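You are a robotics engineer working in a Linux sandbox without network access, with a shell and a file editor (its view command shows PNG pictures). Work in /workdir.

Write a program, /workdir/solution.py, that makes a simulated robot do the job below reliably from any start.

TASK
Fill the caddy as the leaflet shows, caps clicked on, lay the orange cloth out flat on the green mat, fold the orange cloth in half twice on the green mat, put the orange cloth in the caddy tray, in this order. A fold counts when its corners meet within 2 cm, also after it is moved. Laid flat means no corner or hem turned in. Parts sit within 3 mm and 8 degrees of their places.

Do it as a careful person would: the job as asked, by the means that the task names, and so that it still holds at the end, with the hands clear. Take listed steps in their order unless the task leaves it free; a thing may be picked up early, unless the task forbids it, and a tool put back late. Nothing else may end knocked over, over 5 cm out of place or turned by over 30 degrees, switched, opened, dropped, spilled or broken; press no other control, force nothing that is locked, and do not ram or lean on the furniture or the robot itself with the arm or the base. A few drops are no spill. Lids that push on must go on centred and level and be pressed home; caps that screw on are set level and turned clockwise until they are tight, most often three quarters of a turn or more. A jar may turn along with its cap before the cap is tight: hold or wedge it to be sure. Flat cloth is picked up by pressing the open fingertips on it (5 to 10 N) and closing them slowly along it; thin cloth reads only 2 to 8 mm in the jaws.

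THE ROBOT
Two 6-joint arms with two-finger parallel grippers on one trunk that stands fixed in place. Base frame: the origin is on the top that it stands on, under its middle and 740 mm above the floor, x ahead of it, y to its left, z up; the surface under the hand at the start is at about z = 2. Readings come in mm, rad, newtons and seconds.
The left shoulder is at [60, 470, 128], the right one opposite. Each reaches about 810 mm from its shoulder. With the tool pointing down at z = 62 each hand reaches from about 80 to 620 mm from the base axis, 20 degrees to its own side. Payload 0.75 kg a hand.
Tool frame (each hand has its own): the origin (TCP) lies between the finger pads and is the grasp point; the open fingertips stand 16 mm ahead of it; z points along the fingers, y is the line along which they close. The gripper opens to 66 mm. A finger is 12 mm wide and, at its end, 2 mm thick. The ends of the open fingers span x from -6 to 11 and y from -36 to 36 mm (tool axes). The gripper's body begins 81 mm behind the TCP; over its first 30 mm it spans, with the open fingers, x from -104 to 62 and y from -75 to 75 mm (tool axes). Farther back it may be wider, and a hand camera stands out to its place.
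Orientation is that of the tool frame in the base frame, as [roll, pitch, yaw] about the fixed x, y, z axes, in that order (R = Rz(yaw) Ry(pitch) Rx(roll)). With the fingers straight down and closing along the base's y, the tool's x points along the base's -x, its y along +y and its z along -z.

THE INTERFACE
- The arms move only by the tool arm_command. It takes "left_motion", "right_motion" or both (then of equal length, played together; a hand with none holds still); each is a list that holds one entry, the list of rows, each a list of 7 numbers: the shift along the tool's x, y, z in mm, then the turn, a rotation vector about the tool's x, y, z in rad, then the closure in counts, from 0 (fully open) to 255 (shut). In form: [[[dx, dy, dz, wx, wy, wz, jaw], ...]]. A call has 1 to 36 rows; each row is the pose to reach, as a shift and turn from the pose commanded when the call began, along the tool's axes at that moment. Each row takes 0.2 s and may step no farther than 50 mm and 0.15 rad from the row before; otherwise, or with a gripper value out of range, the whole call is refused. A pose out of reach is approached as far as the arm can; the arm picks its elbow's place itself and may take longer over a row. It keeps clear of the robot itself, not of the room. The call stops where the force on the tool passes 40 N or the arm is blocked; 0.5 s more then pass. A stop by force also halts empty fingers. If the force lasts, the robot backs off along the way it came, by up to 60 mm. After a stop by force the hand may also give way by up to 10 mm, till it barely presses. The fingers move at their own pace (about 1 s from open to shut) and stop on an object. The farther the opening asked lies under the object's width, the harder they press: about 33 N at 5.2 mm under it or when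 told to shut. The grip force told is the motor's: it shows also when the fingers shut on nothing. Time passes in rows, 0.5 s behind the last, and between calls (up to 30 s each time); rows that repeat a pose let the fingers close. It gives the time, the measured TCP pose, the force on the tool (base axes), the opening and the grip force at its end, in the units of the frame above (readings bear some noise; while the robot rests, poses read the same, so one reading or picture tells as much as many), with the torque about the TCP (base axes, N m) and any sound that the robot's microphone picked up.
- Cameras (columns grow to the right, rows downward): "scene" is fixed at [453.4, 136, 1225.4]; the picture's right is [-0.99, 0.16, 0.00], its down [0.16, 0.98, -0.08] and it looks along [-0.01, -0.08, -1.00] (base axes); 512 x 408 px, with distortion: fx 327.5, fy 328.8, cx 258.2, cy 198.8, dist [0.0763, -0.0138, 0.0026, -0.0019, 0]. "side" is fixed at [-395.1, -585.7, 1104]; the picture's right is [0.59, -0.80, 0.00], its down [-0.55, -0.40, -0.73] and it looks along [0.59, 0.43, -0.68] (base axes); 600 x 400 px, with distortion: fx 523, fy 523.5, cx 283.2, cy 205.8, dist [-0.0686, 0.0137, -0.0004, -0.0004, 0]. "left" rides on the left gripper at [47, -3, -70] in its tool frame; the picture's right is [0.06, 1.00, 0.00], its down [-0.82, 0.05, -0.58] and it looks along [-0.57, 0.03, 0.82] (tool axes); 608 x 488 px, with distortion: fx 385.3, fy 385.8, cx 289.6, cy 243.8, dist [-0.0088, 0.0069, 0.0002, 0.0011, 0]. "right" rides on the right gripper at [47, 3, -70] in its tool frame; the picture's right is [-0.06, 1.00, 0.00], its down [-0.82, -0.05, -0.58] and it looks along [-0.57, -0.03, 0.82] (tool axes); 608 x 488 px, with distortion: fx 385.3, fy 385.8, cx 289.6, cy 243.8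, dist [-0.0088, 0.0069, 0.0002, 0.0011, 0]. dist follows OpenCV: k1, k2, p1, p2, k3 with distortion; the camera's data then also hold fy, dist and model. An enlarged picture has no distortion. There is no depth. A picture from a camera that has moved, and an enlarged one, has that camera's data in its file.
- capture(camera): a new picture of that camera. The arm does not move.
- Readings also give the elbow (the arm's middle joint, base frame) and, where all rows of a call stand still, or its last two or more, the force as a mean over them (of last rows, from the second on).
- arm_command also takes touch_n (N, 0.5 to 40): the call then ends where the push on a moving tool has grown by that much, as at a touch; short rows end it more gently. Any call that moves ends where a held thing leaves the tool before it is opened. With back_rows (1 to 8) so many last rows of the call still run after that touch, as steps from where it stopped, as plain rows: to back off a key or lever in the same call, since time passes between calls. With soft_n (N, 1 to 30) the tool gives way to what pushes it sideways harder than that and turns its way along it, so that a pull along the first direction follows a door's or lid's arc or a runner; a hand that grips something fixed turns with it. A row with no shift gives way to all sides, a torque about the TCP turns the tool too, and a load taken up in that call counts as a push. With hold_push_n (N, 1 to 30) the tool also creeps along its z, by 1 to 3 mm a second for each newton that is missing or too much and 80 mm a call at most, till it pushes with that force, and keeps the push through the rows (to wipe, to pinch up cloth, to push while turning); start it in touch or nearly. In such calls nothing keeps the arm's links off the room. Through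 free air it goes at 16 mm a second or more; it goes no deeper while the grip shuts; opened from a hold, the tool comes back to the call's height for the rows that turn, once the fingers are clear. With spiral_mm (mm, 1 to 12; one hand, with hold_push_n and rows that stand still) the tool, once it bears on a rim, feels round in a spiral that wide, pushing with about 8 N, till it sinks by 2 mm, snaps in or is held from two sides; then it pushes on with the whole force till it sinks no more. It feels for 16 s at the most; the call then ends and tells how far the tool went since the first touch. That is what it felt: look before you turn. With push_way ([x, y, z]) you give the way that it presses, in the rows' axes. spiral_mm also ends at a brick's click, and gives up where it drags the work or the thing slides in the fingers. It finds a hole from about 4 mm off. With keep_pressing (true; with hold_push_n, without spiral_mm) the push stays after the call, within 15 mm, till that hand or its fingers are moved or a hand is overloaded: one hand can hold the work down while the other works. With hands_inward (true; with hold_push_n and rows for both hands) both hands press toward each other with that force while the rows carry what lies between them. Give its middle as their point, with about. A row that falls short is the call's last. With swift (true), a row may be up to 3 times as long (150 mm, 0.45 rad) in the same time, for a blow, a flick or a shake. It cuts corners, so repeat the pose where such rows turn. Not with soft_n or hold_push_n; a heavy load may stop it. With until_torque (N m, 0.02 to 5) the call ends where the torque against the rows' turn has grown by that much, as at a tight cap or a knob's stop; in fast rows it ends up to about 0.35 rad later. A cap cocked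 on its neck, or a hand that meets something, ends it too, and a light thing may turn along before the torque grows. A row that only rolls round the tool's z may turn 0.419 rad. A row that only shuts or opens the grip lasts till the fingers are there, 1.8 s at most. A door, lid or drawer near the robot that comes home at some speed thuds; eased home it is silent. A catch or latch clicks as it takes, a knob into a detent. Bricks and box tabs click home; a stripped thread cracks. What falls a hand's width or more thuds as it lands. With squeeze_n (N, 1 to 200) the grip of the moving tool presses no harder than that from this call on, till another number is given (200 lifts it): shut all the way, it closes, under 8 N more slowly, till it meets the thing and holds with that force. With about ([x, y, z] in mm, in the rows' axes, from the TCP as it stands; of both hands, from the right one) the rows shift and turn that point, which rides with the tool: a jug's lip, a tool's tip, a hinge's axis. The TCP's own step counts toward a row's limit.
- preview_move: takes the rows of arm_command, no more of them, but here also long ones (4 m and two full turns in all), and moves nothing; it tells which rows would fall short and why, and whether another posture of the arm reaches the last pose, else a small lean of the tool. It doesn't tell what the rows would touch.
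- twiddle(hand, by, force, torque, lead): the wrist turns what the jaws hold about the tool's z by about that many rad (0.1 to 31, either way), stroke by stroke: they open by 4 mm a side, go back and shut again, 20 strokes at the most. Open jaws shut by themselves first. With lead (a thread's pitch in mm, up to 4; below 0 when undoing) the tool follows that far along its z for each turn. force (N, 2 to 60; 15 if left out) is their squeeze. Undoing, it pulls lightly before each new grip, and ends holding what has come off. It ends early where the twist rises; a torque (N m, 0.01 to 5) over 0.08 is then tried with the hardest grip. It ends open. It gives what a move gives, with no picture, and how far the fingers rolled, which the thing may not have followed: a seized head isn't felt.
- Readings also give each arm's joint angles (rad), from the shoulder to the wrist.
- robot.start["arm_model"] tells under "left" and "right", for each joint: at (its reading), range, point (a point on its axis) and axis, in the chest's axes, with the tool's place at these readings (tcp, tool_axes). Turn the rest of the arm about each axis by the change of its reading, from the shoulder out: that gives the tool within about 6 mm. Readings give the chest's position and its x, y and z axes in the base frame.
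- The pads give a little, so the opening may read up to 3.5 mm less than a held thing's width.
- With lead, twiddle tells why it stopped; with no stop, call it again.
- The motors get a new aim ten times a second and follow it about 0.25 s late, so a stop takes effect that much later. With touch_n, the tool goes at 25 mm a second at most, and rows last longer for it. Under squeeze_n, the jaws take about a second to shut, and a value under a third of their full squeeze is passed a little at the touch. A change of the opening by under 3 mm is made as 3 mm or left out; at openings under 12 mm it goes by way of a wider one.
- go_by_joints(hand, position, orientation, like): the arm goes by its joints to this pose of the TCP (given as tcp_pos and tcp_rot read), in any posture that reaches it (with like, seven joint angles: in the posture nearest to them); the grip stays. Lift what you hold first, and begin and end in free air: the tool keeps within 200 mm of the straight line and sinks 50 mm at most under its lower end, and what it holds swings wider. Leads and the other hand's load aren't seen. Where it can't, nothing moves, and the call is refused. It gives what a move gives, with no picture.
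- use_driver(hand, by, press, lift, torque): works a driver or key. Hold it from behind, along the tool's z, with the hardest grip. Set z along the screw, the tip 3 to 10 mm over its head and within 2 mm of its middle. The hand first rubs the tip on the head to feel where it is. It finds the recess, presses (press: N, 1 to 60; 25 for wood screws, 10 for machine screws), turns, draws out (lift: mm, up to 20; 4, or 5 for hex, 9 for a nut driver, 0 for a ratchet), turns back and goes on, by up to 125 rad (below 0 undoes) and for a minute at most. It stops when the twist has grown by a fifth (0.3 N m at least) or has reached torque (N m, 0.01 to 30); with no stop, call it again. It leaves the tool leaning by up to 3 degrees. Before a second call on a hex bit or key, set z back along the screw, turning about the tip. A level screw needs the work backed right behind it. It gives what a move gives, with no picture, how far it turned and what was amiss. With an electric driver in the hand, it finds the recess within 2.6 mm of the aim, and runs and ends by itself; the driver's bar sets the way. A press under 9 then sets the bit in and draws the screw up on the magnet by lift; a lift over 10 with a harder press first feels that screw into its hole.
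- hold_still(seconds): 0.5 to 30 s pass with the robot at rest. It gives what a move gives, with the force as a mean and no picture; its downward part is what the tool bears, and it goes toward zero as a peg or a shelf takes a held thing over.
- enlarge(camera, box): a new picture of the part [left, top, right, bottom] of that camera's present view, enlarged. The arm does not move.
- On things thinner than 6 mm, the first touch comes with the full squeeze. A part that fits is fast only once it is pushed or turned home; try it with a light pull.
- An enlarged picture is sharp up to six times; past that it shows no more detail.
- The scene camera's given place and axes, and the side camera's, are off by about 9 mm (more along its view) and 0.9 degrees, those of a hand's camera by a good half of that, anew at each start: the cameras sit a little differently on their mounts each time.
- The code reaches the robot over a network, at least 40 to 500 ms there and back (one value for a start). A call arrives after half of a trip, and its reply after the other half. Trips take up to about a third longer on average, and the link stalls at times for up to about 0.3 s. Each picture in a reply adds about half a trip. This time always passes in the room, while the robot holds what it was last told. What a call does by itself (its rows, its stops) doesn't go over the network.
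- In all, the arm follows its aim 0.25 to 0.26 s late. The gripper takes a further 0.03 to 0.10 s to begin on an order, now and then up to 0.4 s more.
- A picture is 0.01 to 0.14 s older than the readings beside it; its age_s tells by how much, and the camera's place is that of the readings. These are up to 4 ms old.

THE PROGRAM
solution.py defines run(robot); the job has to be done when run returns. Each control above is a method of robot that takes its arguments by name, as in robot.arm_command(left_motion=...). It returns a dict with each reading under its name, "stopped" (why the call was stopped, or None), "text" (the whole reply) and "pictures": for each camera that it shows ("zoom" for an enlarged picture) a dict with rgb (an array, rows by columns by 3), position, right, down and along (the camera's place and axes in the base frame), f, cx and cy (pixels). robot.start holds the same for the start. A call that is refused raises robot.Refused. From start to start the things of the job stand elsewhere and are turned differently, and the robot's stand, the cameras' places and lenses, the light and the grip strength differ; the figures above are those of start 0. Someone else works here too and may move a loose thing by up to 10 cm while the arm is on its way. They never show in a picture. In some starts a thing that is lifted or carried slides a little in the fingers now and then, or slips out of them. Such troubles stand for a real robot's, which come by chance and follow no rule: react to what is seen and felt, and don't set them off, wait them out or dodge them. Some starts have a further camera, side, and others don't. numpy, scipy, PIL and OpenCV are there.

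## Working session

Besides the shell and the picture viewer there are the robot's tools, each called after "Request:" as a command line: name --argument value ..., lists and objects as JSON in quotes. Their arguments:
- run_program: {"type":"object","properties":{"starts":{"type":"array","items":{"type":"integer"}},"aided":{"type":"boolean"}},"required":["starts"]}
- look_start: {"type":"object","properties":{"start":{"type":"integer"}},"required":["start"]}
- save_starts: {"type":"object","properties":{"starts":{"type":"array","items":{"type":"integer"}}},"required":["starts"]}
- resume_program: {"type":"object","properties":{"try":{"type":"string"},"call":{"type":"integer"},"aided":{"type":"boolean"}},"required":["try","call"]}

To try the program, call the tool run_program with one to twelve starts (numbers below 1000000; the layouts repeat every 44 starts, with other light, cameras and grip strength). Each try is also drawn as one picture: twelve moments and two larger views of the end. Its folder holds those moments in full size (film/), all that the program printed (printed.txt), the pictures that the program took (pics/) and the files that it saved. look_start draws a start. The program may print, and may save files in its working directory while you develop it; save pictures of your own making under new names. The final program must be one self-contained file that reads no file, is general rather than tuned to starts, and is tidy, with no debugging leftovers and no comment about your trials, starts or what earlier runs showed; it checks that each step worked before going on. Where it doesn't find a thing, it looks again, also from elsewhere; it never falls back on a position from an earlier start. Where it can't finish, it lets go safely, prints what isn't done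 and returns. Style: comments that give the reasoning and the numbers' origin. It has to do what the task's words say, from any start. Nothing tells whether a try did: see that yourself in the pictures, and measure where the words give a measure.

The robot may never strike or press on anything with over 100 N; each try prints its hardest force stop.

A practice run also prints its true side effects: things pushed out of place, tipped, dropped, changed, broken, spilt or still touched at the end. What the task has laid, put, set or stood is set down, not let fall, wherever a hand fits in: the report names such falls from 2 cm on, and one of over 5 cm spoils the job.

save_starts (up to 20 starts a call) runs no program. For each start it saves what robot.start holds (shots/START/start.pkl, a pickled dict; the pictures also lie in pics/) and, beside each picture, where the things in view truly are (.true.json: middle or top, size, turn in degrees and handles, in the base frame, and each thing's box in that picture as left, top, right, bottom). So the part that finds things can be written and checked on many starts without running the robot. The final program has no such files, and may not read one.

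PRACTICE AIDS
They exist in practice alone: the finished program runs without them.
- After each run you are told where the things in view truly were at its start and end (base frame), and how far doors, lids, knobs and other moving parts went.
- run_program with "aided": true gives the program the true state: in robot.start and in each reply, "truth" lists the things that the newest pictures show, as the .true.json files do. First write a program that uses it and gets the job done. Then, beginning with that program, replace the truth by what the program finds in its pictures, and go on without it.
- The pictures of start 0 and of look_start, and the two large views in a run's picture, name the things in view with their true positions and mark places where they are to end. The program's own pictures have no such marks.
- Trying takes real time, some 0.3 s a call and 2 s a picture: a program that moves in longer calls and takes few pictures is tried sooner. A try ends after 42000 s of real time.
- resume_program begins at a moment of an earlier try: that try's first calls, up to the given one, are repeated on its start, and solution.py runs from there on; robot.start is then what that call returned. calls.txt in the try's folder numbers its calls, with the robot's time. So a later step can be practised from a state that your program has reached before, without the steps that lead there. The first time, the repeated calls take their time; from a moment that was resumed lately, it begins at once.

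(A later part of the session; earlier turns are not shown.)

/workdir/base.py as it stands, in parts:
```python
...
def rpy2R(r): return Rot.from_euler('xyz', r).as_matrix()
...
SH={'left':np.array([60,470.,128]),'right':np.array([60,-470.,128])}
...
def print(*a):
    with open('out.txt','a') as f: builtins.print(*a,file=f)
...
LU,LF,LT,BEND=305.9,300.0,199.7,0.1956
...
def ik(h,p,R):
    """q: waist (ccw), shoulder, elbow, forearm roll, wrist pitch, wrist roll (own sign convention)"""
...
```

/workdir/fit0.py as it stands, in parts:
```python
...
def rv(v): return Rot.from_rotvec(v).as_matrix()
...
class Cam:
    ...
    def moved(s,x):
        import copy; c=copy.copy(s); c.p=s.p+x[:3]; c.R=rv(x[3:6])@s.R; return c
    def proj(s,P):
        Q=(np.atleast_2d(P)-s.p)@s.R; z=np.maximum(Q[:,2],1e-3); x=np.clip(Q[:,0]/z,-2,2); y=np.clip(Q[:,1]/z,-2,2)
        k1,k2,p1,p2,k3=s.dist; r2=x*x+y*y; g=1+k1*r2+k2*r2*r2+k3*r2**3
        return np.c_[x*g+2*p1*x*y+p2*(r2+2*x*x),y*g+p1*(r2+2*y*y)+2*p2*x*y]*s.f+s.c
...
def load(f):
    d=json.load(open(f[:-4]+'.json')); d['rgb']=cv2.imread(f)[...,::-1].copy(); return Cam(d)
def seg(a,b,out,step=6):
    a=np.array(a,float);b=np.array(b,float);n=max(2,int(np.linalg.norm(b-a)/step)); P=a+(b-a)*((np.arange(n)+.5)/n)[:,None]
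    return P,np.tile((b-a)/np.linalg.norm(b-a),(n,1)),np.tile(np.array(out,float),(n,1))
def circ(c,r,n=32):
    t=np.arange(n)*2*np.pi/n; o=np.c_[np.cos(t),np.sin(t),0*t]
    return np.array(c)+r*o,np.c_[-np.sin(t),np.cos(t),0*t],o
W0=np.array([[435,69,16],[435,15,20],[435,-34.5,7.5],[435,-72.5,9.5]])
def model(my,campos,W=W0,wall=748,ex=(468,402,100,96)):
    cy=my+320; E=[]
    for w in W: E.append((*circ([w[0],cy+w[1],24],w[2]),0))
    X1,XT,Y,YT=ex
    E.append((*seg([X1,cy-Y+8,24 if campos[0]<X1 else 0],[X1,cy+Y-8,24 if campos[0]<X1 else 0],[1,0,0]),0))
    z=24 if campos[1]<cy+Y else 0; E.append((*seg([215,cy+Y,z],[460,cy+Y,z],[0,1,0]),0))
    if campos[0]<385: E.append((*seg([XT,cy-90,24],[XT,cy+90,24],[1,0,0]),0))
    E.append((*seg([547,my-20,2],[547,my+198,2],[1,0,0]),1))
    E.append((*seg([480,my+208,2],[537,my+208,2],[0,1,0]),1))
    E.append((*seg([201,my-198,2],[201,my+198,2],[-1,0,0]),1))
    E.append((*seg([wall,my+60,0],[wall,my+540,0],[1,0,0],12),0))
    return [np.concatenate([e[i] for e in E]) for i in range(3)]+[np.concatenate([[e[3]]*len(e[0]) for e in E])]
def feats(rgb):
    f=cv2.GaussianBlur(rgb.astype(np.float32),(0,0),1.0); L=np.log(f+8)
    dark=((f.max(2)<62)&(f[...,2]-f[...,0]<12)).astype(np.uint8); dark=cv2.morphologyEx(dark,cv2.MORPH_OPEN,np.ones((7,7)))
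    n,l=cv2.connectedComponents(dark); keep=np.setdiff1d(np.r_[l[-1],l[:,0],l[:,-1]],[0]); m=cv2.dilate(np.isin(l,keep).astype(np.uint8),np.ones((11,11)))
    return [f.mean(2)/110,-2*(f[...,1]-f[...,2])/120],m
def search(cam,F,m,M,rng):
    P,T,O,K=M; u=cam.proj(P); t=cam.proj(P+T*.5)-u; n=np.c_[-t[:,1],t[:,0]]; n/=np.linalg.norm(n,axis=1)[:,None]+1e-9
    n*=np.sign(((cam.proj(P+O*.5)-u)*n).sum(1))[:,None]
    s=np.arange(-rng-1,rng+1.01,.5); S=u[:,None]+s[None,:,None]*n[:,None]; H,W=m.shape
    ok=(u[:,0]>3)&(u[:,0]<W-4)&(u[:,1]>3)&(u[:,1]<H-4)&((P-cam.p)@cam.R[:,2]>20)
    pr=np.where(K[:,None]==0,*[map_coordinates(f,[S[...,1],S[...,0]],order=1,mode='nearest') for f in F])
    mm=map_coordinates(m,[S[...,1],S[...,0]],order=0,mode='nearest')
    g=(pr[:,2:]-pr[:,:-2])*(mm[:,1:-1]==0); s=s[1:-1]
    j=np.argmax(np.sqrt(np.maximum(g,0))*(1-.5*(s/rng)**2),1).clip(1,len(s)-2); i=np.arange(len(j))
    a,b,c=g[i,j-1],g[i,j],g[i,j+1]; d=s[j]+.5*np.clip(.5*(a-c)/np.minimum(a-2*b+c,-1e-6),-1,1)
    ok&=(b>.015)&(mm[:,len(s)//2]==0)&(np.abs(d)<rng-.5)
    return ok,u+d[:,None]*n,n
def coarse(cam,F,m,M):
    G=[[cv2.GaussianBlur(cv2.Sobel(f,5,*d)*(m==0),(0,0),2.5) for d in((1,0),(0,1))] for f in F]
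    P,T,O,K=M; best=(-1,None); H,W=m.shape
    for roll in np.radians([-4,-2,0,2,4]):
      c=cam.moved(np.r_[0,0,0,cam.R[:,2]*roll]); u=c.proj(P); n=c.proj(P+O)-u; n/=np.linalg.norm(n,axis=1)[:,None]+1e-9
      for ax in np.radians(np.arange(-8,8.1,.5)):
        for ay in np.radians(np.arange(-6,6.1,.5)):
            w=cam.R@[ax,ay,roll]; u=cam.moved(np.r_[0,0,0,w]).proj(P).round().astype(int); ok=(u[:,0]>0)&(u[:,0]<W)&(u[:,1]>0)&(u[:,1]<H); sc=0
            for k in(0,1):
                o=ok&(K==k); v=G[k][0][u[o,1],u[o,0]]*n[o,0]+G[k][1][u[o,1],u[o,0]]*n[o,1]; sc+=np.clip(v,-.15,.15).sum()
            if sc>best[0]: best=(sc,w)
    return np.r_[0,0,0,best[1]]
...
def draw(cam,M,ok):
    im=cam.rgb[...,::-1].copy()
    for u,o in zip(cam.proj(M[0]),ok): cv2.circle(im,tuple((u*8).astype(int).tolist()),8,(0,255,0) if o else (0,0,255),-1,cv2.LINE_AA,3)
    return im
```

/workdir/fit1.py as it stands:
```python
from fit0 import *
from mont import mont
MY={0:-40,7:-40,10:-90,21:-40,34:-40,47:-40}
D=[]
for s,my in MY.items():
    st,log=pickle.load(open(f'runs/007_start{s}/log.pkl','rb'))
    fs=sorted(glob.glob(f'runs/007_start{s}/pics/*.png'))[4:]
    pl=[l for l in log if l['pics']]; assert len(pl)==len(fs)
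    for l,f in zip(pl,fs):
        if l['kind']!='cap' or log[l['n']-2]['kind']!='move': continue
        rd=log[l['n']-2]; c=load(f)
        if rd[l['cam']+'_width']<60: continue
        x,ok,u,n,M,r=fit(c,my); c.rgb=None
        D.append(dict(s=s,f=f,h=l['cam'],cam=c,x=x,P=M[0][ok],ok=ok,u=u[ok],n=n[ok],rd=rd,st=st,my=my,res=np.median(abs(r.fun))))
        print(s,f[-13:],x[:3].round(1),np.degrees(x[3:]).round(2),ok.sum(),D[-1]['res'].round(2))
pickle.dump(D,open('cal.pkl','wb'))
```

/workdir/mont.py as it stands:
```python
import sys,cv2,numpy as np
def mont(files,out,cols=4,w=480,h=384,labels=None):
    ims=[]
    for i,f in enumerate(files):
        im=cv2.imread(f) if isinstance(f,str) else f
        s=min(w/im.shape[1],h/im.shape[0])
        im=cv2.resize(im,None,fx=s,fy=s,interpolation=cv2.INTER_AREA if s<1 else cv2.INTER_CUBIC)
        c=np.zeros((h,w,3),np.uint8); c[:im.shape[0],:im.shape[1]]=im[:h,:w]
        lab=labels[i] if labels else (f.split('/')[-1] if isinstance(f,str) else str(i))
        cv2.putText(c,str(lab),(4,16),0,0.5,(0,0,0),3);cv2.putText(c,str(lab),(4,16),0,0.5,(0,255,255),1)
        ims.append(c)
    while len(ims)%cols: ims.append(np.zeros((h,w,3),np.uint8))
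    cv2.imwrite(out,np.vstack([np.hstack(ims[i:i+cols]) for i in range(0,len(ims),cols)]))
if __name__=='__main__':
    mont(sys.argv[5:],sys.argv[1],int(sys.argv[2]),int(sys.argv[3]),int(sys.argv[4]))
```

```bash
cd /workdir; cat > fit2.py <<'E'
from fit0 import *
from mont import mont
D=pickle.load(open('cal.pkl','rb'))
def mk(d,g):
    M=model(d['my'],d['cam'].p,W=g[:12].reshape(4,3),wall=g[12],ex=(g[13],g[14],g[15],96)); M[0][M[0][:,2]==24,2]=g[16]; return M
g=np.r_[W0.ravel(),748,468,402,100,24]
for d in D: d['F']=feats(cv2.imread(d['f'])[...,::-1])
for it,rng in enumerate([8,6,5,4,3,3,2.5,2.5]):
    A=np.zeros((17,17));B=np.zeros(17);S=[]
    for d in D:
        M=mk(d,g); ok,u,n=search(d['cam'].moved(d['x']),*d['F'],M,rng); u=u[ok];n=n[ok]; d.update(ok=ok,u=u,n=n,P=M[0][ok])
        f=lambda x,P:((d['cam'].moved(x).proj(P)-u)*n).sum(1)
        P=M[0][ok]; r=f(d['x'],P); w=1/np.sqrt(1+(r/(rng/6))**2)
        if 'dP' not in d: d['dP']=[mk(d,g+e*.1)[0]-M[0] for e in np.eye(17)]
        Jx=np.array([(f(d['x']+e*h,P)-r)/h for e,h in zip(np.eye(6),[.1]*3+[1e-4]*3)]).T*w[:,None]
        Jg=np.array([(f(d['x'],P+dp[ok])-r)/.1 for dp in d['dP']]).T*w[:,None]
        H=np.linalg.inv(Jx.T@Jx+np.diag([1/100]*3+[10]*3)); K=Jg.T@Jx@H
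        A+=Jg.T@Jg-K@Jx.T@Jg; B+=Jg.T@(r*w)-K@Jx.T@(r*w); S.append((H,Jx,Jg,r*w)); d['res']=np.median(abs(r)); d['H']=H
    dg=-np.linalg.solve(A+np.eye(17)*1e-2,B); g=g+dg
    for d,(H,Jx,Jg,r) in zip(D,S): d['x']=d['x']-H@Jx.T@(r+Jg@dg)
    print(np.median([d['res'] for d in D]).round(3),g.round(1).tolist())
ims=[]
for i in (0,5,14,21,30,40,50,53):
    d=D[i]; c=d['cam'].moved(d['x']); c.rgb=cv2.imread(d['f'])[...,::-1]; ims.append(draw(c,mk(d,g),d['ok']))
mont(ims,'v/a.png',4,480,386)
for d in D: del d['F'],d['dP']
pickle.dump(D,open('cal2.pkl','wb'))
E
time python3 fit2.py
```

```text
0.603 [433.4, 66.1, 15.4, 433.2, 12.3, 19.5, 433.0, -35.8, 7.5, 432.9, -73.7, 9.4, 741.4, 467.8, 402.0, 96.4, 23.9]Traceback (most recent call last):
  File "/workdir/fit2.py", line 16, in <module>
    Jg=np.array([(f(d['x'],P+dp[ok])-r)/.1 for dp in d['dP']]).T*w[:,None]
                             ~~^^^^
IndexError: boolean index did not match indexed array along axis 0; size of axis is 379 but size of corresponding boolean axis is 378

real	0m12.571s
user	0m10.597s
sys	0m1.461s
```

```bash
cd /workdir; sed -i 's/cy-Y+8/cy-92/; s/cy+Y-8/cy+92/; s/campos\[0\]<X1/campos[0]<468/g; s/campos\[1\]<cy+Y/campos[1]<cy+100/' fit0.py; time python3 fit2.py
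```

```text
0.603 [433.4, 66.1, 15.4, 433.2, 12.3, 19.5, 433.0, -35.8, 7.5, 432.9, -73.7, 9.4, 741.4, 467.8, 402.0, 96.4, 23.9]
0.191 [433.0, 64.7, 15.3, 432.9, 11.2, 19.3, 432.8, -36.4, 7.4, 432.7, -74.1, 9.4, 740.4, 467.6, 402.1, 94.6, 24.1]
0.154 [432.9, 64.2, 15.3, 432.8, 10.8, 19.3, 432.7, -36.7, 7.4, 432.7, -74.3, 9.4, 740.4, 467.4, 402.1, 93.9, 24.1]
0.142 [432.8, 64.0, 15.3, 432.7, 10.7, 19.3, 432.6, -36.8, 7.4, 432.6, -74.4, 9.4, 740.7, 467.3, 402.0, 93.5, 24.1]
0.13 [432.6, 63.9, 15.3, 432.5, 10.6, 19.3, 432.5, -36.9, 7.4, 432.5, -74.4, 9.4, 741.1, 467.1, 401.8, 93.2, 24.1]
0.12 [432.5, 63.9, 15.3, 432.4, 10.6, 19.3, 432.4, -36.9, 7.4, 432.4, -74.4, 9.4, 741.5, 467.0, 401.7, 93.0, 24.1]
0.115 [432.4, 63.9, 15.3, 432.3, 10.6, 19.3, 432.3, -36.9, 7.4, 432.3, -74.4, 9.4, 741.8, 467.0, 401.6, 92.8, 24.1]
0.115 [432.3, 63.9, 15.3, 432.3, 10.6, 19.3, 432.3, -36.9, 7.4, 432.2, -74.4, 9.4, 742.0, 466.9, 401.5, 92.7, 24.1]
real	0m17.842s
user	0m16.649s
sys	0m1.108s
```

```bash
cd /workdir; python3 - <<'E'
s=open('fit0.py').read()
s=s.replace("ex=(468,402,100,96)):","ex=(468,402,100,96),mat=(554,194,215)):").replace("[547,my-20,2],[547,my+198,2]","[mat[0],my-20,2],[mat[0],my+198,2]").replace("[480,my+208,2],[537,my+208,2]","[480,my+mat[2],2],[537,my+mat[2],2]").replace("[201,my-198,2],[201,my+198,2]","[mat[1],my-198,2],[mat[1],my+198,2]")
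s=s.replace("[[435,69,16],[435,15,20],[435,-34.5,7.5],[435,-72.5,9.5]]","[[433,71,15.3],[433,18,19.3],[433,-30,7.4],[433,-67,9.4]]")
open('fit0.py','w').write(s)
s=open('fit2.py').read()
s=s.replace("ex=(g[13],g[14],g[15],96)); M[0][M[0][:,2]==24,2]=g[16]","ex=(468,g[13],100,96),mat=g[14:17])").replace("748,468,402,100,24]","748,402,554,194,215]").replace("[8,6,5,4,3,3,2.5,2.5]","[14,12,10,8,6,5,4,3,3,2.5,2.5]")
open('fit2.py','w').write(s)
E
time python3 fit2.py | tail -3
```

```text
0.12 [433.9, 69.8, 15.1, 433.8, 17.1, 19.1, 433.8, -29.8, 7.3, 433.8, -67.0, 9.3, 738.5, 403.5, 547.0, 204.3, 215.8]
0.121 [434.0, 69.4, 15.1, 433.9, 16.9, 19.0, 433.9, -29.9, 7.3, 433.9, -66.9, 9.2, 737.5, 403.7, 546.8, 204.9, 216.0]
0.117 [434.1, 69.1, 15.0, 434.1, 16.7, 18.9, 434.1, -29.9, 7.3, 434.1, -66.8, 9.2, 736.6, 403.9, 546.6, 205.5, 216.3]
real	0m22.129s
user	0m20.904s
sys	0m0.994s
```

```bash
cd /workdir; cat > fit3.py <<'E'
from fit0 import *
from mont import mont
# scene zooms: all share one camera error; caddy box fixed (200x262x24), the rest free
def mk(g,my,cp):
    cy=my+320;E=[]
    for w in g[:12].reshape(4,3): E.append((*circ([w[0],cy+w[1],24],w[2]),0))
    E.append((*seg([468,cy-92,24*(cp[0]<468)],[468,cy+92,24*(cp[0]<468)],[1,0,0]),0)); E.append((*seg([206,cy-92,24*(cp[0]>206)],[206,cy+92,24*(cp[0]>206)],[-1,0,0]),0))
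    E.append((*seg([215,cy+100,24*(cp[1]<cy+100)],[460,cy+100,24*(cp[1]<cy+100)],[0,1,0]),0))
    if cp[1]<cy-100: E.append((*seg([215,cy-100,0],[460,cy-100,0],[0,-1,0]),0))
    E.append((*seg([g[13],cy-90,24],[g[13],cy+90,24],[1,0,0]),0))
    E.append((*seg([g[14],my-20,2],[g[14],my+198,2],[1,0,0]),1)); E.append((*seg([g[15],my-198,2],[g[15],my+198,2],[-1,0,0]),1))
    E.append((*seg([215,my+g[16],2],[537,my+g[16],2],[0,1,0]),1)); E.append((*seg([215,my+g[17],2],[537,my+g[17],2],[0,-1,0]),1))
    E.append((*seg([g[12],my+60,0],[g[12],my+540,0],[1,0,0],12),0))
    return [np.concatenate([e[i] for e in E]) for i in range(3)]+[np.concatenate([[e[3]]*len(e[0]) for e in E])]
ims=[]
for s,my in {0:-40,7:-40,10:-90,21:-40,34:-40}.items():
    C=[load(f'runs/007_start{s}/pics/00{i}_zoom.png') for i in (3,4,5,6)]; FF=[feats(c.rgb) for c in C]
    g=np.r_[W0.ravel(),745,402,551,197,213,-213]; x=coarse(C[1],*FF[1],mk(g,my,C[0].p)) if 0 else np.zeros(6)
    for it,rng in enumerate([40,40,25,15,10,6,4,3,3]):
        use=[2,3,1] if it<3 else [0,1,2,3]
        M=mk(g,my,C[0].p); O=[search(C[i].moved(x),*FF[i],M,rng*(1 if it>2 else .7)) for i in use]
        def f(z):
            P=mk(z[6:],my,C[0].p)[0]
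            return np.concatenate([((C[i].moved(z[:6]).proj(P[ok])-u[ok])*n[ok]).sum(1) for i,(ok,u,n) in zip(use,O)]+[z[:3]/10,(z[6:]-g)*(3 if it<3 else .01)])
        r=least_squares(f,np.r_[x,g],loss='cauchy',f_scale=rng/6,x_scale='jac',max_nfev=20); x,g=r.x[:6],r.x[6:]
    print(s,x[:3].round(1),np.degrees(x[3:]).round(2),np.median(abs(r.fun)).round(2),g.round(1).tolist())
    if s in(0,10): ims+=[draw(C[i].moved(x),M,o[0]) for i,o in zip(use,O)]
mont(ims,'v/a.png',4,480,386)
E
python3 fit3.py
```

```text
0 [-21.1  -9.3  -5.4] [ 0.09 -0.3  -0.65] 0.14 [427.8, 62.9, 15.6, 427.8, 8.9, 19.6, 427.8, -39.0, 7.6, 427.8, -76.9, 9.6, 742.4, 396.8, 543.6, 195.0, 205.0, -213.7]
7 [  3.7 -12.9  43.2] [1.39 0.61 0.38] 0.14 [431.8, 66.4, 16.1, 430.3, 33.9, 41.0, 431.7, 10.5, 20.2, 431.7, -39.1, 7.9, 751.4, 399.7, 549.9, 189.9, 202.3, -230.3]
10 [  7.  -12.7   4.9] [ 0.13  1.41 -0.65] 0.14 [429.5, 71.0, 15.9, 429.4, 15.9, 19.9, 429.4, -32.9, 7.7, 444.0, -79.3, 26.1, 744.9, 397.9, 545.9, 191.8, 209.8, -215.5]
21 [ -7.1  -7.3 -10.3] [-0.36  0.27  0.09] 0.11 [425.9, 68.0, 15.6, 425.8, 13.9, 19.6, 425.8, -34.1, 7.5, 425.9, -72.1, 9.6, 741.7, 394.7, 541.5, 191.8, 209.7, -209.9]
34 [ -7.  -11.5   0.8] [ 0.23 -0.13 -0.04] 0.11 [425.8, 67.9, 15.6, 425.8, 13.9, 19.6, 425.8, -34.1, 7.6, 425.9, -72.1, 9.6, 741.6, 394.8, 541.5, 191.9, 209.8, -209.6]
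```

```bash
cd /workdir; cat > fit4.py <<'E'
from fit0 import *
def mk(my):
    cy=my+320;E=[]
    for y,r in zip((68,14,-34,-72),(15.6,19.6,7.6,9.6)): E.append((*circ([433,cy+y,24],r),0))
    E.append((*seg([549,my-20,2],[549,my+198,2],[1,0,0]),1)); E.append((*seg([199,my-198,2],[199,my+198,2],[-1,0,0]),1))
    E.append((*seg([215,my+210,2],[537,my+210,2],[0,1,0]),1)); E.append((*seg([215,my-210,2],[537,my-210,2],[0,-1,0]),1))
    return [np.concatenate([e[i] for e in E]) for i in range(3)]+[np.concatenate([[e[3]]*len(e[0]) for e in E])]
out=[]
for s,my in {0:-40,34:-40}.items():
    C=[load(f'runs/007_start{s}/pics/00{i}_zoom.png') for i in (3,4,5,6)]; FF=[feats(c.rgb) for c in C]; x=np.zeros(6); M=mk(my)
    for it,rng in enumerate([25,20,15,10,6,4,3,3]):
        use=[2,3] if it<3 else [0,1,2,3]
        O=[search(C[i].moved(x),*FF[i],M,rng) for i in use]
        if it<3: O=[(ok&(M[3]==1),u,n) for ok,u,n in O]
        f=lambda z:np.concatenate([((C[i].moved(z).proj(M[0][ok])-u[ok])*n[ok]).sum(1) for i,(ok,u,n) in zip(use,O)]+[z[:3]/10])
        r=least_squares(f,x,loss='cauchy',f_scale=rng/6,x_scale='jac'); x=r.x
    print(x[:3].round(1),np.degrees(x[3:]).round(2),np.median(abs(r.fun)),C[0].p)
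    c=C[1].moved(x); X,Y=np.meshgrid(np.arange(480,190,-1/3),np.arange(115,-115,-1/3),indexing='ij')
    u=c.proj(np.c_[X.ravel(),Y.ravel()+my+320,np.full(X.size,24)]).astype(np.float32).reshape(*X.shape,2)
    im=cv2.convertScaleAbs(cv2.remap(c.rgb[...,::-1].copy(),u,None,cv2.INTER_CUBIC),alpha=1.6)
    for xx in (468,464,402,210,206):
        for y0 in (100,500): cv2.line(im,(y0,(480-xx)*3),(y0+40,(480-xx)*3),(0,255,255))
    for yy in (100,96,-96,-100):
        for x0 in (100,500): cv2.line(im,((115-yy)*3,x0),((115-yy)*3,x0+40),(0,255,255))
    out.append(im)
cv2.imwrite('v/a.png',np.hstack(out))
E
python3 fit4.py
```

```text
[-4.3 -2.1 -3.2] [-0.02  0.25 -0.65] 0.13320379800290538 [ 453.4  136.  1225.4]
[ 1.3 -7.6  2. ] [ 0.05 -0.09  0.  ] 0.12158444023636525 [ 565.2  -54.2 1198.5]
```

View /workdir/v/a.png

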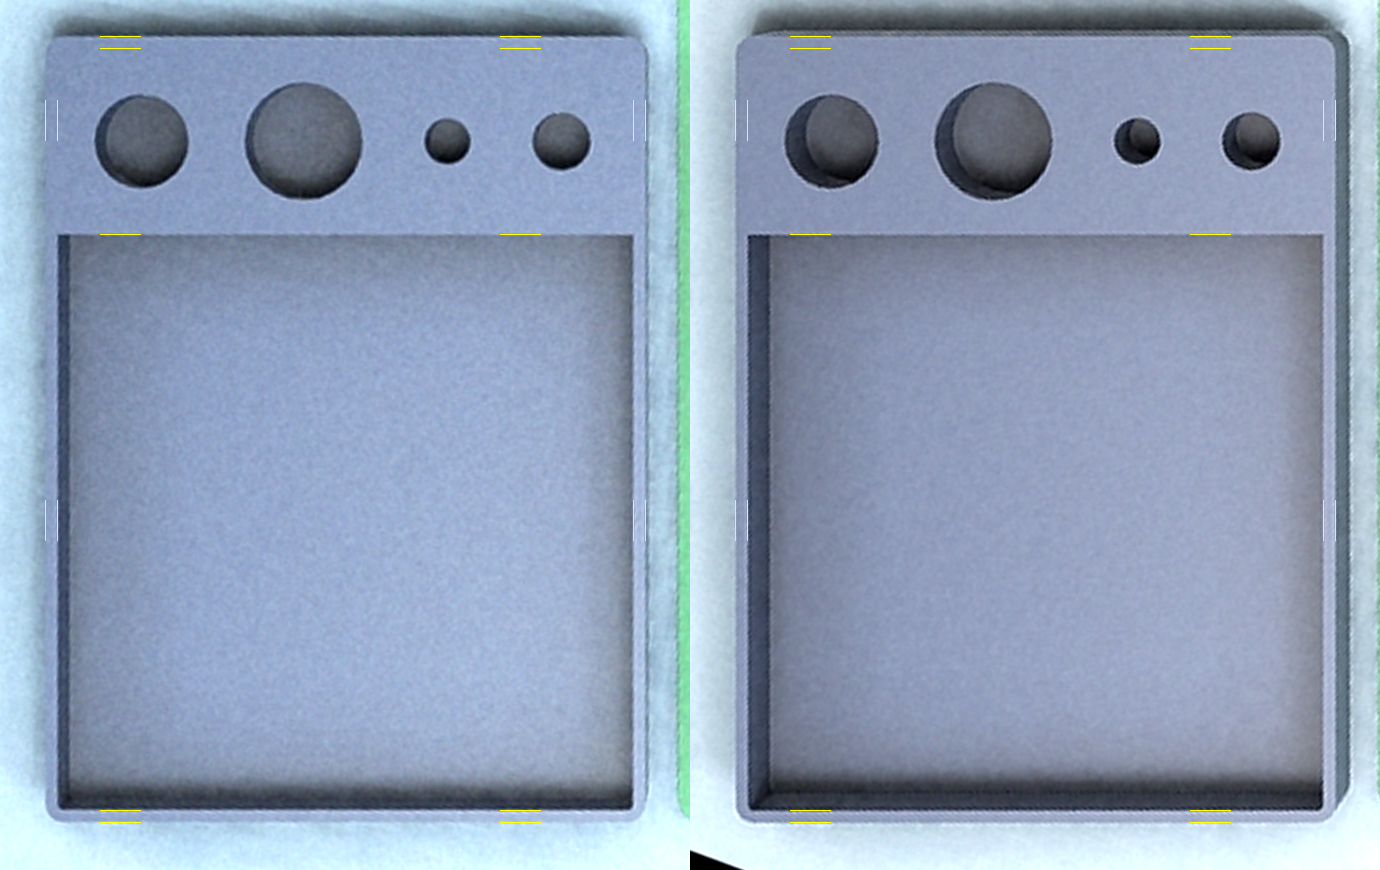

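```bash
cd /workdir
python3 - <<'E'
s=open('fit0.py').read()
a=s.index("W0=");b=s.index("def feats")
s=s[:a]+'''def model(my,cp):
    cy=my+320; E=[]
    for y,r in zip((68,14,-34,-72),(15.6,19.6,7.6,9.6)): E.append((*circ([433,cy+y,24],r),0))
    z=24*(cp[0]<468); E.append((*seg([468,cy-92,z],[468,cy+92,z],[1,0,0]),2))
    z=24*(cp[1]<cy+100); E.append((*seg([215,cy+100,z],[460,cy+100,z],[0,1,0]),2))
    if cp[0]<385: E.append((*seg([402,cy-90,24],[402,cy+90,24],[1,0,0]),0))
    if cp[1]<cy+80: E.append((*seg([215,cy+96,24],[397,cy+96,24],[0,1,0]),0))
    if cp[1]>cy-80: E.append((*seg([215,cy-96,24],[397,cy-96,24],[0,-1,0]),0))
    E.append((*seg([549,my-20,2],[549,my+198,2],[1,0,0]),1))
    E.append((*seg([480 if cp[1]>cy-100 else 210,my+210,2],[537,my+210,2],[0,1,0]),1))
    E.append((*seg([199,my-198,2],[199,my+198,2],[-1,0,0]),1))
    E.append((*seg([750,my+60,0],[750,my+540,0],[1,0,0],12),0))
    return [np.concatenate([e[i] for e in E]) for i in range(3)]+[np.concatenate([[e[3]]*len(e[0]) for e in E])]
'''+s[b:]
s=s.replace("return [f.mean(2)/110,-2*(f[...,1]-f[...,2])/120],m","return [f.mean(2)/110,-2*(f[...,1]-f[...,2])/120,(2*f[...,1]-f[...,0]-f[...,2])/60],m")
s=s.replace("pr=np.where(K[:,None]==0,*[map_coordinates(f,[S[...,1],S[...,0]],order=1,mode='nearest') for f in F])","pr=np.choose(K[:,None],[map_coordinates(f,[S[...,1],S[...,0]],order=1,mode='nearest') for f in F])")
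s=s.replace("for k in(0,1):","for k in(0,1,2):")
open('fit0.py','w').write(s)
E
python3 fit1.py > v/fit1.txt; grep -E "^(10) " v/fit1.txt
cat > fit5.py <<'E'
from fit0 import *
from base import rpy2R
np.set_printoptions(suppress=True,linewidth=200)
D=pickle.load(open('cal.pkl','rb'))
def chain(am,q):
    T=np.eye(3);t=np.zeros(3);A=[];P=[]
    for j in (0,1,3,4,5,6):
        a=np.array(am['axis'][j]);a/=np.linalg.norm(a);p=np.array(am['point'][j])+[0,0,128]
        A.append(T@a);P.append(T@p+t);r=rv(a*(q[j]-am['at'][j])); t=T@(p-r@p)+t; T=T@r
    return np.array(A),np.array(P)
def prep(d):
    h=d['h'];A,P=chain(d['st']['arm_model'][h],d['rd'][h+'_joint angles']); p=np.array(d['rd'][h+'_tcp_pos']);R=rpy2R(d['rd'][h+'_tcp_rot'])
    J=np.r_[np.cross(A,d['cam'].p-P).T,A.T]
    grip=p-90*R[:,2]; g=np.array([0,0,-1e-3])
    ms=[(2,(P[1]+P[2])/2,1.0),(3,(P[2]+P[4])/2,.9),(5,P[4],.3),(6,grip,.8)]
    tau=np.array([sum(m*np.cross(c-P[j],g)@A[j] for k,c,m in ms if k>j) for j in range(6)])
    d.update(J=J,tau=tau,R=R,p=p,A=A)
def cols(d,kind):
    J=d['J'];R=d['R'];C=[];S=[]
    C.append(J);S+=[.03]*6
    C.append(np.r_[R,np.zeros((3,3))]);S+=[4]*3; C.append(np.r_[np.zeros((3,3)),R]);S+=[.008]*3
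    if 'g' in kind: C.append((J*d['tau'])[:,1:5]);S+=[.05,.05,.1,.1]
    if 's' in kind: C.append((J*np.tanh(d['tau']/.01))[:,3:5]);S+=[.02]*2
    if 'b' in kind:
        C.append(np.r_[np.eye(3),np.zeros((3,3))]);S+=[5]*3
        C.append(np.r_[np.cross(np.eye(3),d['cam'].p-[60,470 if d['h']=='left' else -470,0]).T,np.eye(3)][:,:2]);S+=[.01]*2
    if 't' in kind: C.append(np.r_[np.cross(R.T,d['cam'].p-d['p']).T,R]);S+=[.05]*3
    return np.hstack(C),np.array(S)
for d in D:
    prep(d); f=lambda x:((d['cam'].moved(x).proj(d['P'])-d['u'])*d['n']).sum(1); r=f(d['x']); w=1/np.sqrt(1+(r/.4)**2)
    Jx=np.array([(f(d['x']+e*h)-r)/h for e,h in zip(np.eye(6),[.1]*3+[1e-4]*3)]).T*w[:,None]
    d['cov']=np.linalg.inv(Jx.T@Jx+np.diag([1e-3]*3+[1]*3))*1.0+np.diag([.3**2]*3+[.001**2]*3)
if __name__=='__main__':
  for h in ('left','right'):
   for kind in ('','g','gb','gt','gbt','gsbt'):
    E=[];X=[]
    for s in (0,7,10,21,34,47):
        G=[d for d in D if d['s']==s and d['h']==h and d['res']<.3 and len(d['P'])>110]
        Ws=[np.linalg.cholesky(np.linalg.inv(d['cov'])).T for d in G]; S=cols(G[0],kind)[1]
        A=np.vstack([W@cols(d,kind)[0]*S for W,d in zip(Ws,G)]); y=np.concatenate([W@d['x'] for W,d in zip(Ws,G)])
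        z=least_squares(lambda z:np.r_[A@z-y,z],np.zeros(len(S)),loss='soft_l1',f_scale=2).x*S
        E+=[d['x']-cols(d,kind)[0]@z for d in G]; X.append(z/S)
    E=np.array(E);E[:,3:]*=57.3; print(h,kind,len(E),'med',np.median(abs(E),0).round(2),'p90',np.percentile(abs(E),90,0).round(2))
    if kind=='gbt': print(np.array(X).round(1))
E
python3 fit5.py
```

```text
10 /009_left.png [ -8.5 -10.7   0.6] [-2.13 -0.43  3.36] 224 0.2
10 /011_left.png [ -7.2 -14.3  -0.3] [-1.91 -0.55  3.07] 287 0.24
10 /013_left.png [ -5.2 -15.2  -0.6] [-1.94 -0.69  3.29] 250 0.32
10 /015_left.png [ -7.1 -13.2  -0.8] [-1.45 -1.06  3.51] 248 0.33
10 /018_left.png [ -5.3 -13.6  -1.9] [-1.7  -1.16  2.97] 257 0.21
10 /020_left.png [ -5.6 -13.2  -1.4] [-0.86 -1.55  3.26] 248 0.22
10 /022_left.png [ -9.3 -11.9  -1.3] [-1.33 -1.3   3.24] 241 0.26
10 /024_left.png [-10.9  -9.5  -0.8] [-1.68 -0.85  3.35] 237 0.27
10 /027_left.png [  0.1 -13.5  -0.5] [-0.72 -1.43  3.18] 251 0.19
10 /029_left.png [  3.3 -12.4  -0.5] [-0.52 -1.36  3.27] 246 0.18
10 /031_left.png [ 8.1 -9.3  0. ] [-0.1  -0.87  3.16] 268 0.2
10 /033_left.png [10.5 -6.3  0.9] [-0.24 -0.71  3.28] 178 0.17
10 /036_left.png [-13.2   3.3  -1.5] [-1.69  0.07  3.24] 186 0.16
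10 /038_left.png [-12.4   3.9  -1.8] [-1.72 -0.02  3.31] 233 0.13
10 /040_left.png [-11.5   6.1  -1.2] [-1.56  0.09  3.29] 254 0.15
10 /042_left.png [-12.    2.7   1.3] [-1.14 -0.4   3.08] 215 0.14
10 /045_left.png [ -4.9 -13.6  -0.8] [-1.62 -0.86  3.23] 250 0.21
10 /048_left.png [ -4.4 -12.6  -0.4] [-2.26 -0.72  2.9 ] 206 0.19
10 /059_left.png [-5.4 11.4  5.1] [-0.98  0.2   3.22] 56 0.15
10 072_right.png [-8.  -0.9 -1.2] [ 1.85  0.76 -1.97] 180 0.21
10 074_right.png [-8.3 -1.9 -1.4] [ 1.74  0.76 -1.36] 305 0.24
10 077_right.png [-8.4 -2.3 -1.8] [ 1.77  0.72 -1.29] 338 0.26
10 079_right.png [-5.  -1.1 -1.6] [ 1.78  1.22 -1.91] 333 0.23
10 081_right.png [-5.1 -2.3 -1.6] [ 2.01  0.75 -1.51] 318 0.24
10 083_right.png [-6.5 -4.4  2.2] [ 1.79  0.54 -2.02] 292 0.27
10 086_right.png [-7.4  0.6 -4.1] [ 1.66  1.38 -1.71] 245 0.16
10 088_right.png [-5.7  0.8 -4.5] [ 1.55  1.88 -1.85] 263 0.14
10 090_right.png [-6.7 -0.4 -3.4] [ 1.63  1.58 -0.76] 333 0.24
10 092_right.png [-6.2 -0.6 -2.2] [ 1.47  1.67 -0.94] 282 0.21
left  106 med [0.49 0.53 0.58 0.1  0.11 0.07] p90 [1.27 1.52 2.11 0.22 0.2  0.12]
left g 106 med [0.49 0.59 0.4  0.1  0.1  0.05] p90 [1.33 1.57 1.12 0.32 0.3  0.11]
left gb 106 med [0.35 0.31 0.24 0.06 0.07 0.05] p90 [0.75 0.75 0.52 0.15 0.16 0.1 ]
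left gt 106 med [0.48 0.59 0.39 0.1  0.1  0.05] p90 [1.33 1.57 1.13 0.31 0.3  0.11]
left gbt 106 med [0.34 0.31 0.24 0.06 0.07 0.05] p90 [0.75 0.76 0.53 0.15 0.16 0.1 ]
[[-0.1 -0.  -0.5  0.2  1.4 -0.3 -0.6 -0.1  0.   0.  -0.   0.1 -0.1  0.1  0.4  0.3  0.6  0.1 -0.2  0.4  0.5  0.1 -0.3  0.5]
 [ 0.5 -0.1 -0.3 -1.6  1.1  0.3 -0.  -0.2  0.1  0.   0.1 -0.1 -0.  -0.1  0.4  0.5  0.6 -0.4 -0.3  0.8  0.2 -0.1 -0.1 -0.6]
 [-0.1  0.1  0.1  0.4 -0.5  0.3 -0.3 -2.4 -0.   0.2 -0.1  0.  -0.  -0.  -0.1  0.4 -0.4  0.2  0.1  0.4 -0.5 -0.1 -0.3 -0.8]
 [-0.4  0.1 -0.   1.4 -0.1  0.  -0.8 -0.3 -0.2  0.1 -0.1 -0.  -0.1  0.1  0.1  0.4 -0.2  0.4  0.1  0.1 -0.4  0.  -0.  -0.1]
 [ 0.1  0.3 -0.1 -0.5 -0.8  0.5 -0.1 -0.2  0.   0.   0.  -0.1 -0.   0.1  0.2  0.6 -0.9 -0.1  0.   0.3 -1.  -0.  -0.1 -0.8]
 [-0.3  0.  -0.4  1.  -1.2 -0.2 -1.1  0.2  2.   0.   0.1  0.  -0.1  0.3  0.5  0.3 -1.9  0.6 -0.1  0.5  0.1 -0.   0.   0.4]]
left gsbt 106 med [0.35 0.3  0.24 0.06 0.08 0.05] p90 [0.73 0.74 0.54 0.15 0.15 0.1 ]
right  57 med [1.05 0.54 1.24 0.1  0.16 0.1 ] p90 [1.77 1.32 2.88 0.27 0.27 0.19]
right g 57 med [0.97 0.49 1.23 0.1  0.14 0.11] p90 [1.75 1.35 2.9  0.24 0.23 0.21]
right gb 57 med [0.81 0.37 0.39 0.05 0.1  0.11] p90 [1.66 0.88 1.66 0.17 0.19 0.19]
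right gt 57 med [1.01 0.5  1.23 0.09 0.14 0.11] p90 [1.75 1.36 2.9  0.24 0.23 0.2 ]
right gbt 57 med [0.83 0.37 0.39 0.05 0.1  0.11] p90 [1.64 0.9  1.64 0.17 0.19 0.19]
[[-0.9  0.1 -0.1  2.4  1.7 -0.1  0.2 -1.3  1.1  0.1  0.1  0.1 -0.1 -0.1 -0.2 -0.3  1.2 -0.8 -0.1 -1.4 -1.1 -0.1 -0.  -0.2]
 [-0.5  0.2 -0.4  0.6 -0.7 -0.1  0.7  0.5 -0.9 -0.1  0.1 -0.1 -0.1  0.1 -0.3  0.1 -1.8 -0.2 -0.  -1.  -0.5 -0.   0.1 -0.3]
 [-0.5  0.1 -0.7  1.3 -0.4  0.2  0.8  0.4  0.5 -0.1  0.2  0.  -0.1  0.5 -0.2 -0.1 -1.2 -0.6 -0.  -0.8 -0.3  0.1 -0.   0.2]
 [ 0.7  0.3 -0.8 -2.9  0.4 -0.8 -1.9 -1.1  1.3  0.1 -0.1 -0.1 -0.2  0.1 -0.5 -0.5 -1.   0.6 -0.1 -1.9  0.7 -0.1 -0.3 -1.4]
 [ 0.3  0.2 -0.6 -1.7  1.2  0.1  0.8  0.4  0.4 -0.1  0.1 -0.  -0.1  0.  -0.3  0.  -0.2  0.2  0.  -2.  -0.3 -0.  -0.1  0. ]
 [ 1.   0.6 -0.2 -3.5 -0.7  0.1 -2.  -0.4  0.5  0.1 -0.2  0.1 -0.2 -0.3 -0.2 -0.4 -1.6  0.2  0.  -2.1 -0.4 -0.1 -0.2  0.2]]
right gsbt 57 med [0.82 0.37 0.38 0.05 0.11 0.1 ] p90 [1.66 0.89 1.63 0.16 0.2  0.19]
```

```bash
cd /workdir
cat >> base.py <<'E'
SGN={'left':np.array([-1,1,1,-1,1,-1]),'right':np.ones(6)}
def readq(r,h): return np.array(r[h+'_joint angles'])[[0,1,3,4,5,6]]*SGN[h]
def fk(h,q):
    R0=rv([0,0,q[0]]); R1=R0@rv([0,q[1]+BEND-np.pi/2,0]); R2=R1@rv([0,q[2]-BEND,0]); R3=R2@rv([q[3],0,0]); R4=R3@rv([0,q[4],0]); R5=R4@rv([q[5],0,0])
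    e=SH[h]+LU*R1[:,0]; w=e+LF*R2[:,0]; p=w+LT*R5[:,0]
    A=np.array([[0,0,1],R0[:,1],R0[:,1],R2[:,0],R3[:,1],R5[:,0]]); P=np.array([SH[h],SH[h],e,w,w,w])
    return p,R5@np.array([[0,0,1],[0,1,0],[-1,0,0.]]),A,P
def grav(h,q):
    p,R,A,P=fk(h,q); grip=p-90*R[:,2]; g=np.array([0,0,-1e-3])
    ms=[(2,(P[1]+P[2])/2,1.0),(3,(P[2]+P[4])/2,.9),(5,P[4],.3),(6,grip,.8)]
    return np.array([sum(m*np.cross(c-P[j],g)@A[j] for k,c,m in ms if k>j) for j in range(6)])
E
cat > fit6.py <<'E'
from base import *
from builtins import print
import glob
np.set_printoptions(suppress=True,linewidth=200,precision=4)
for d in sorted(glob.glob('runs/007_*'))[:4]:
  st,log=pickle.load(open(d+'/log.pkl','rb'))
  for h in ('left','right'):
    X=[];pq=None;E=[]
    for l in log:
        if l['kind']=='move' and h in l['hands']:
            p=np.array(l[h+'_tcp_pos']);R=rpy2R(l[h+'_tcp_rot']);q=ik(h,p,R);qc=ik(h,*l['cmd'][h]); f=fk(h,readq(l,h)); E.append(f[0]-p)
            if q is None or qc is None: continue
            _,_,A,P=fk(h,q); tw=np.cross(A,p-P)@l[h+'_wrist_force']*1e-3+A@l[h+'_torque']
            if pq is not None and np.abs(qc-pq).max()>.02: X.append((qc-q,grav(h,q),np.sign(qc-pq)*(abs(qc-pq)>.02),tw))
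            pq=qc
    X=np.array(X); print(d,h,len(X),'fk err',np.mean(E,0).round(2),np.std(E,0).round(2))
    o=[];o2=[]
    for j in range(6):
        m=X[:,2,j]!=0; A=np.c_[X[m,1,j],X[m,2,j]]; c=np.linalg.lstsq(A,X[m,0,j],rcond=1e-6)[0]; o.append([*c,np.std(A@c-X[m,0,j])])
        A=np.c_[X[:,1,j],X[:,3,j]]; c=np.linalg.lstsq(A,X[:,0,j],rcond=1e-6)[0]; o2.append([*c,np.std(A@c-X[:,0,j])])
    if h=='left': print(np.c_[np.array(o).T,np.array(o2).T])
E
python3 fit6.py; python3 - <<'E'
import cv2,numpy as np
ims=[]
for s in (0,7,21):
    im=cv2.imread(f'/workdir/runs/007_start{s}/pics/059_left.png'); 
    ims+=[cv2.resize(cv2.convertScaleAbs(im[130:230,x:x+100],alpha=2),None,fx=3,fy=3,interpolation=cv2.INTER_CUBIC) for x in (90,390)]
cv2.imwrite('/workdir/v/a.png',np.hstack(ims))
E
```

```text
runs/007_start0 left 19 fk err [-0.2  -0.01  0.13] [0.2  0.25 0.3 ]
[[ 0.     -0.0189 -0.0274 -0.27   -0.0034 -0.      0.     -0.0129 -0.0233 -0.6027 -0.0777 -0.    ]
 [ 0.0033  0.0102  0.0103  0.0043  0.0059  0.0073 -0.0082  0.0024 -0.0066  0.009   0.0055 -0.1063]
 [ 0.0023  0.0032  0.0047  0.0027  0.0042  0.0035  0.0035  0.0091  0.0041  0.0036  0.0046  0.0048]]
runs/007_start0 right 9 fk err [-0.03 -0.11  0.16] [0.41 0.28 0.37]
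runs/007_start10 left 18 fk err [-0.12  0.02  0.08] [0.23 0.2  0.29]
[[ 0.     -0.0115 -0.0365 -0.5104 -0.0293 -0.      0.     -0.0115 -0.0356 -0.4747 -0.1165 -0.    ]
 [-0.0012  0.0045  0.0144 -0.0002  0.0072  0.0052 -0.0051  0.0087 -0.0047  0.005   0.0024 -0.0696]
 [ 0.0148  0.0146  0.0174  0.0073  0.0106  0.0088  0.0137  0.0132  0.0204  0.0063  0.0116  0.0085]]
runs/007_start10 right 9 fk err [ 0.02 -0.17  0.04] [0.47 0.29 0.52]
runs/007_start21 left 19 fk err [-0.12 -0.    0.05] [0.3  0.27 0.27]
[[ 0.     -0.0188 -0.0263 -0.2718  0.0254  0.      0.     -0.0129 -0.0204 -0.5204 -0.0472  0.    ]
 [ 0.0052  0.0097  0.0105  0.0035  0.0062  0.0066 -0.0103  0.0009 -0.0067  0.0086  0.0047 -0.0819]
 [ 0.0017  0.0023  0.004   0.0037  0.0036  0.0029  0.0046  0.0085  0.0041  0.0038  0.0055  0.004 ]]
runs/007_start21 right 9 fk err [-0.14 -0.05  0.23] [0.32 0.17 0.34]
runs/007_start34 left 19 fk err [-0.07  0.16  0.02] [0.22 0.26 0.37]
[[ 0.     -0.0175 -0.028  -0.6399 -0.017  -0.      0.     -0.0113 -0.0249 -0.7698 -0.1013 -0.    ]
 [ 0.006   0.0093  0.0106  0.0017  0.0059  0.0087 -0.0098  0.0006 -0.0061  0.0029  0.0046 -0.1036]
 [ 0.0058  0.0038  0.0059  0.0026  0.0051  0.0071  0.0078  0.0088  0.0062  0.0025  0.0059  0.0079]]
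runs/007_start34 right 9 fk err [-0.05 -0.24  0.08] [0.36 0.28 0.44][ WARN:0@0.071] global loadsave.cpp:275 findDecoder imread_('/workdir/runs/007_start21/pics/059_left.png'): can't open/read file: check file path/integrity
Traceback (most recent call last):
  File "<stdin>", line 5, in <module>
TypeError: 'NoneType' object is not subscriptable
```

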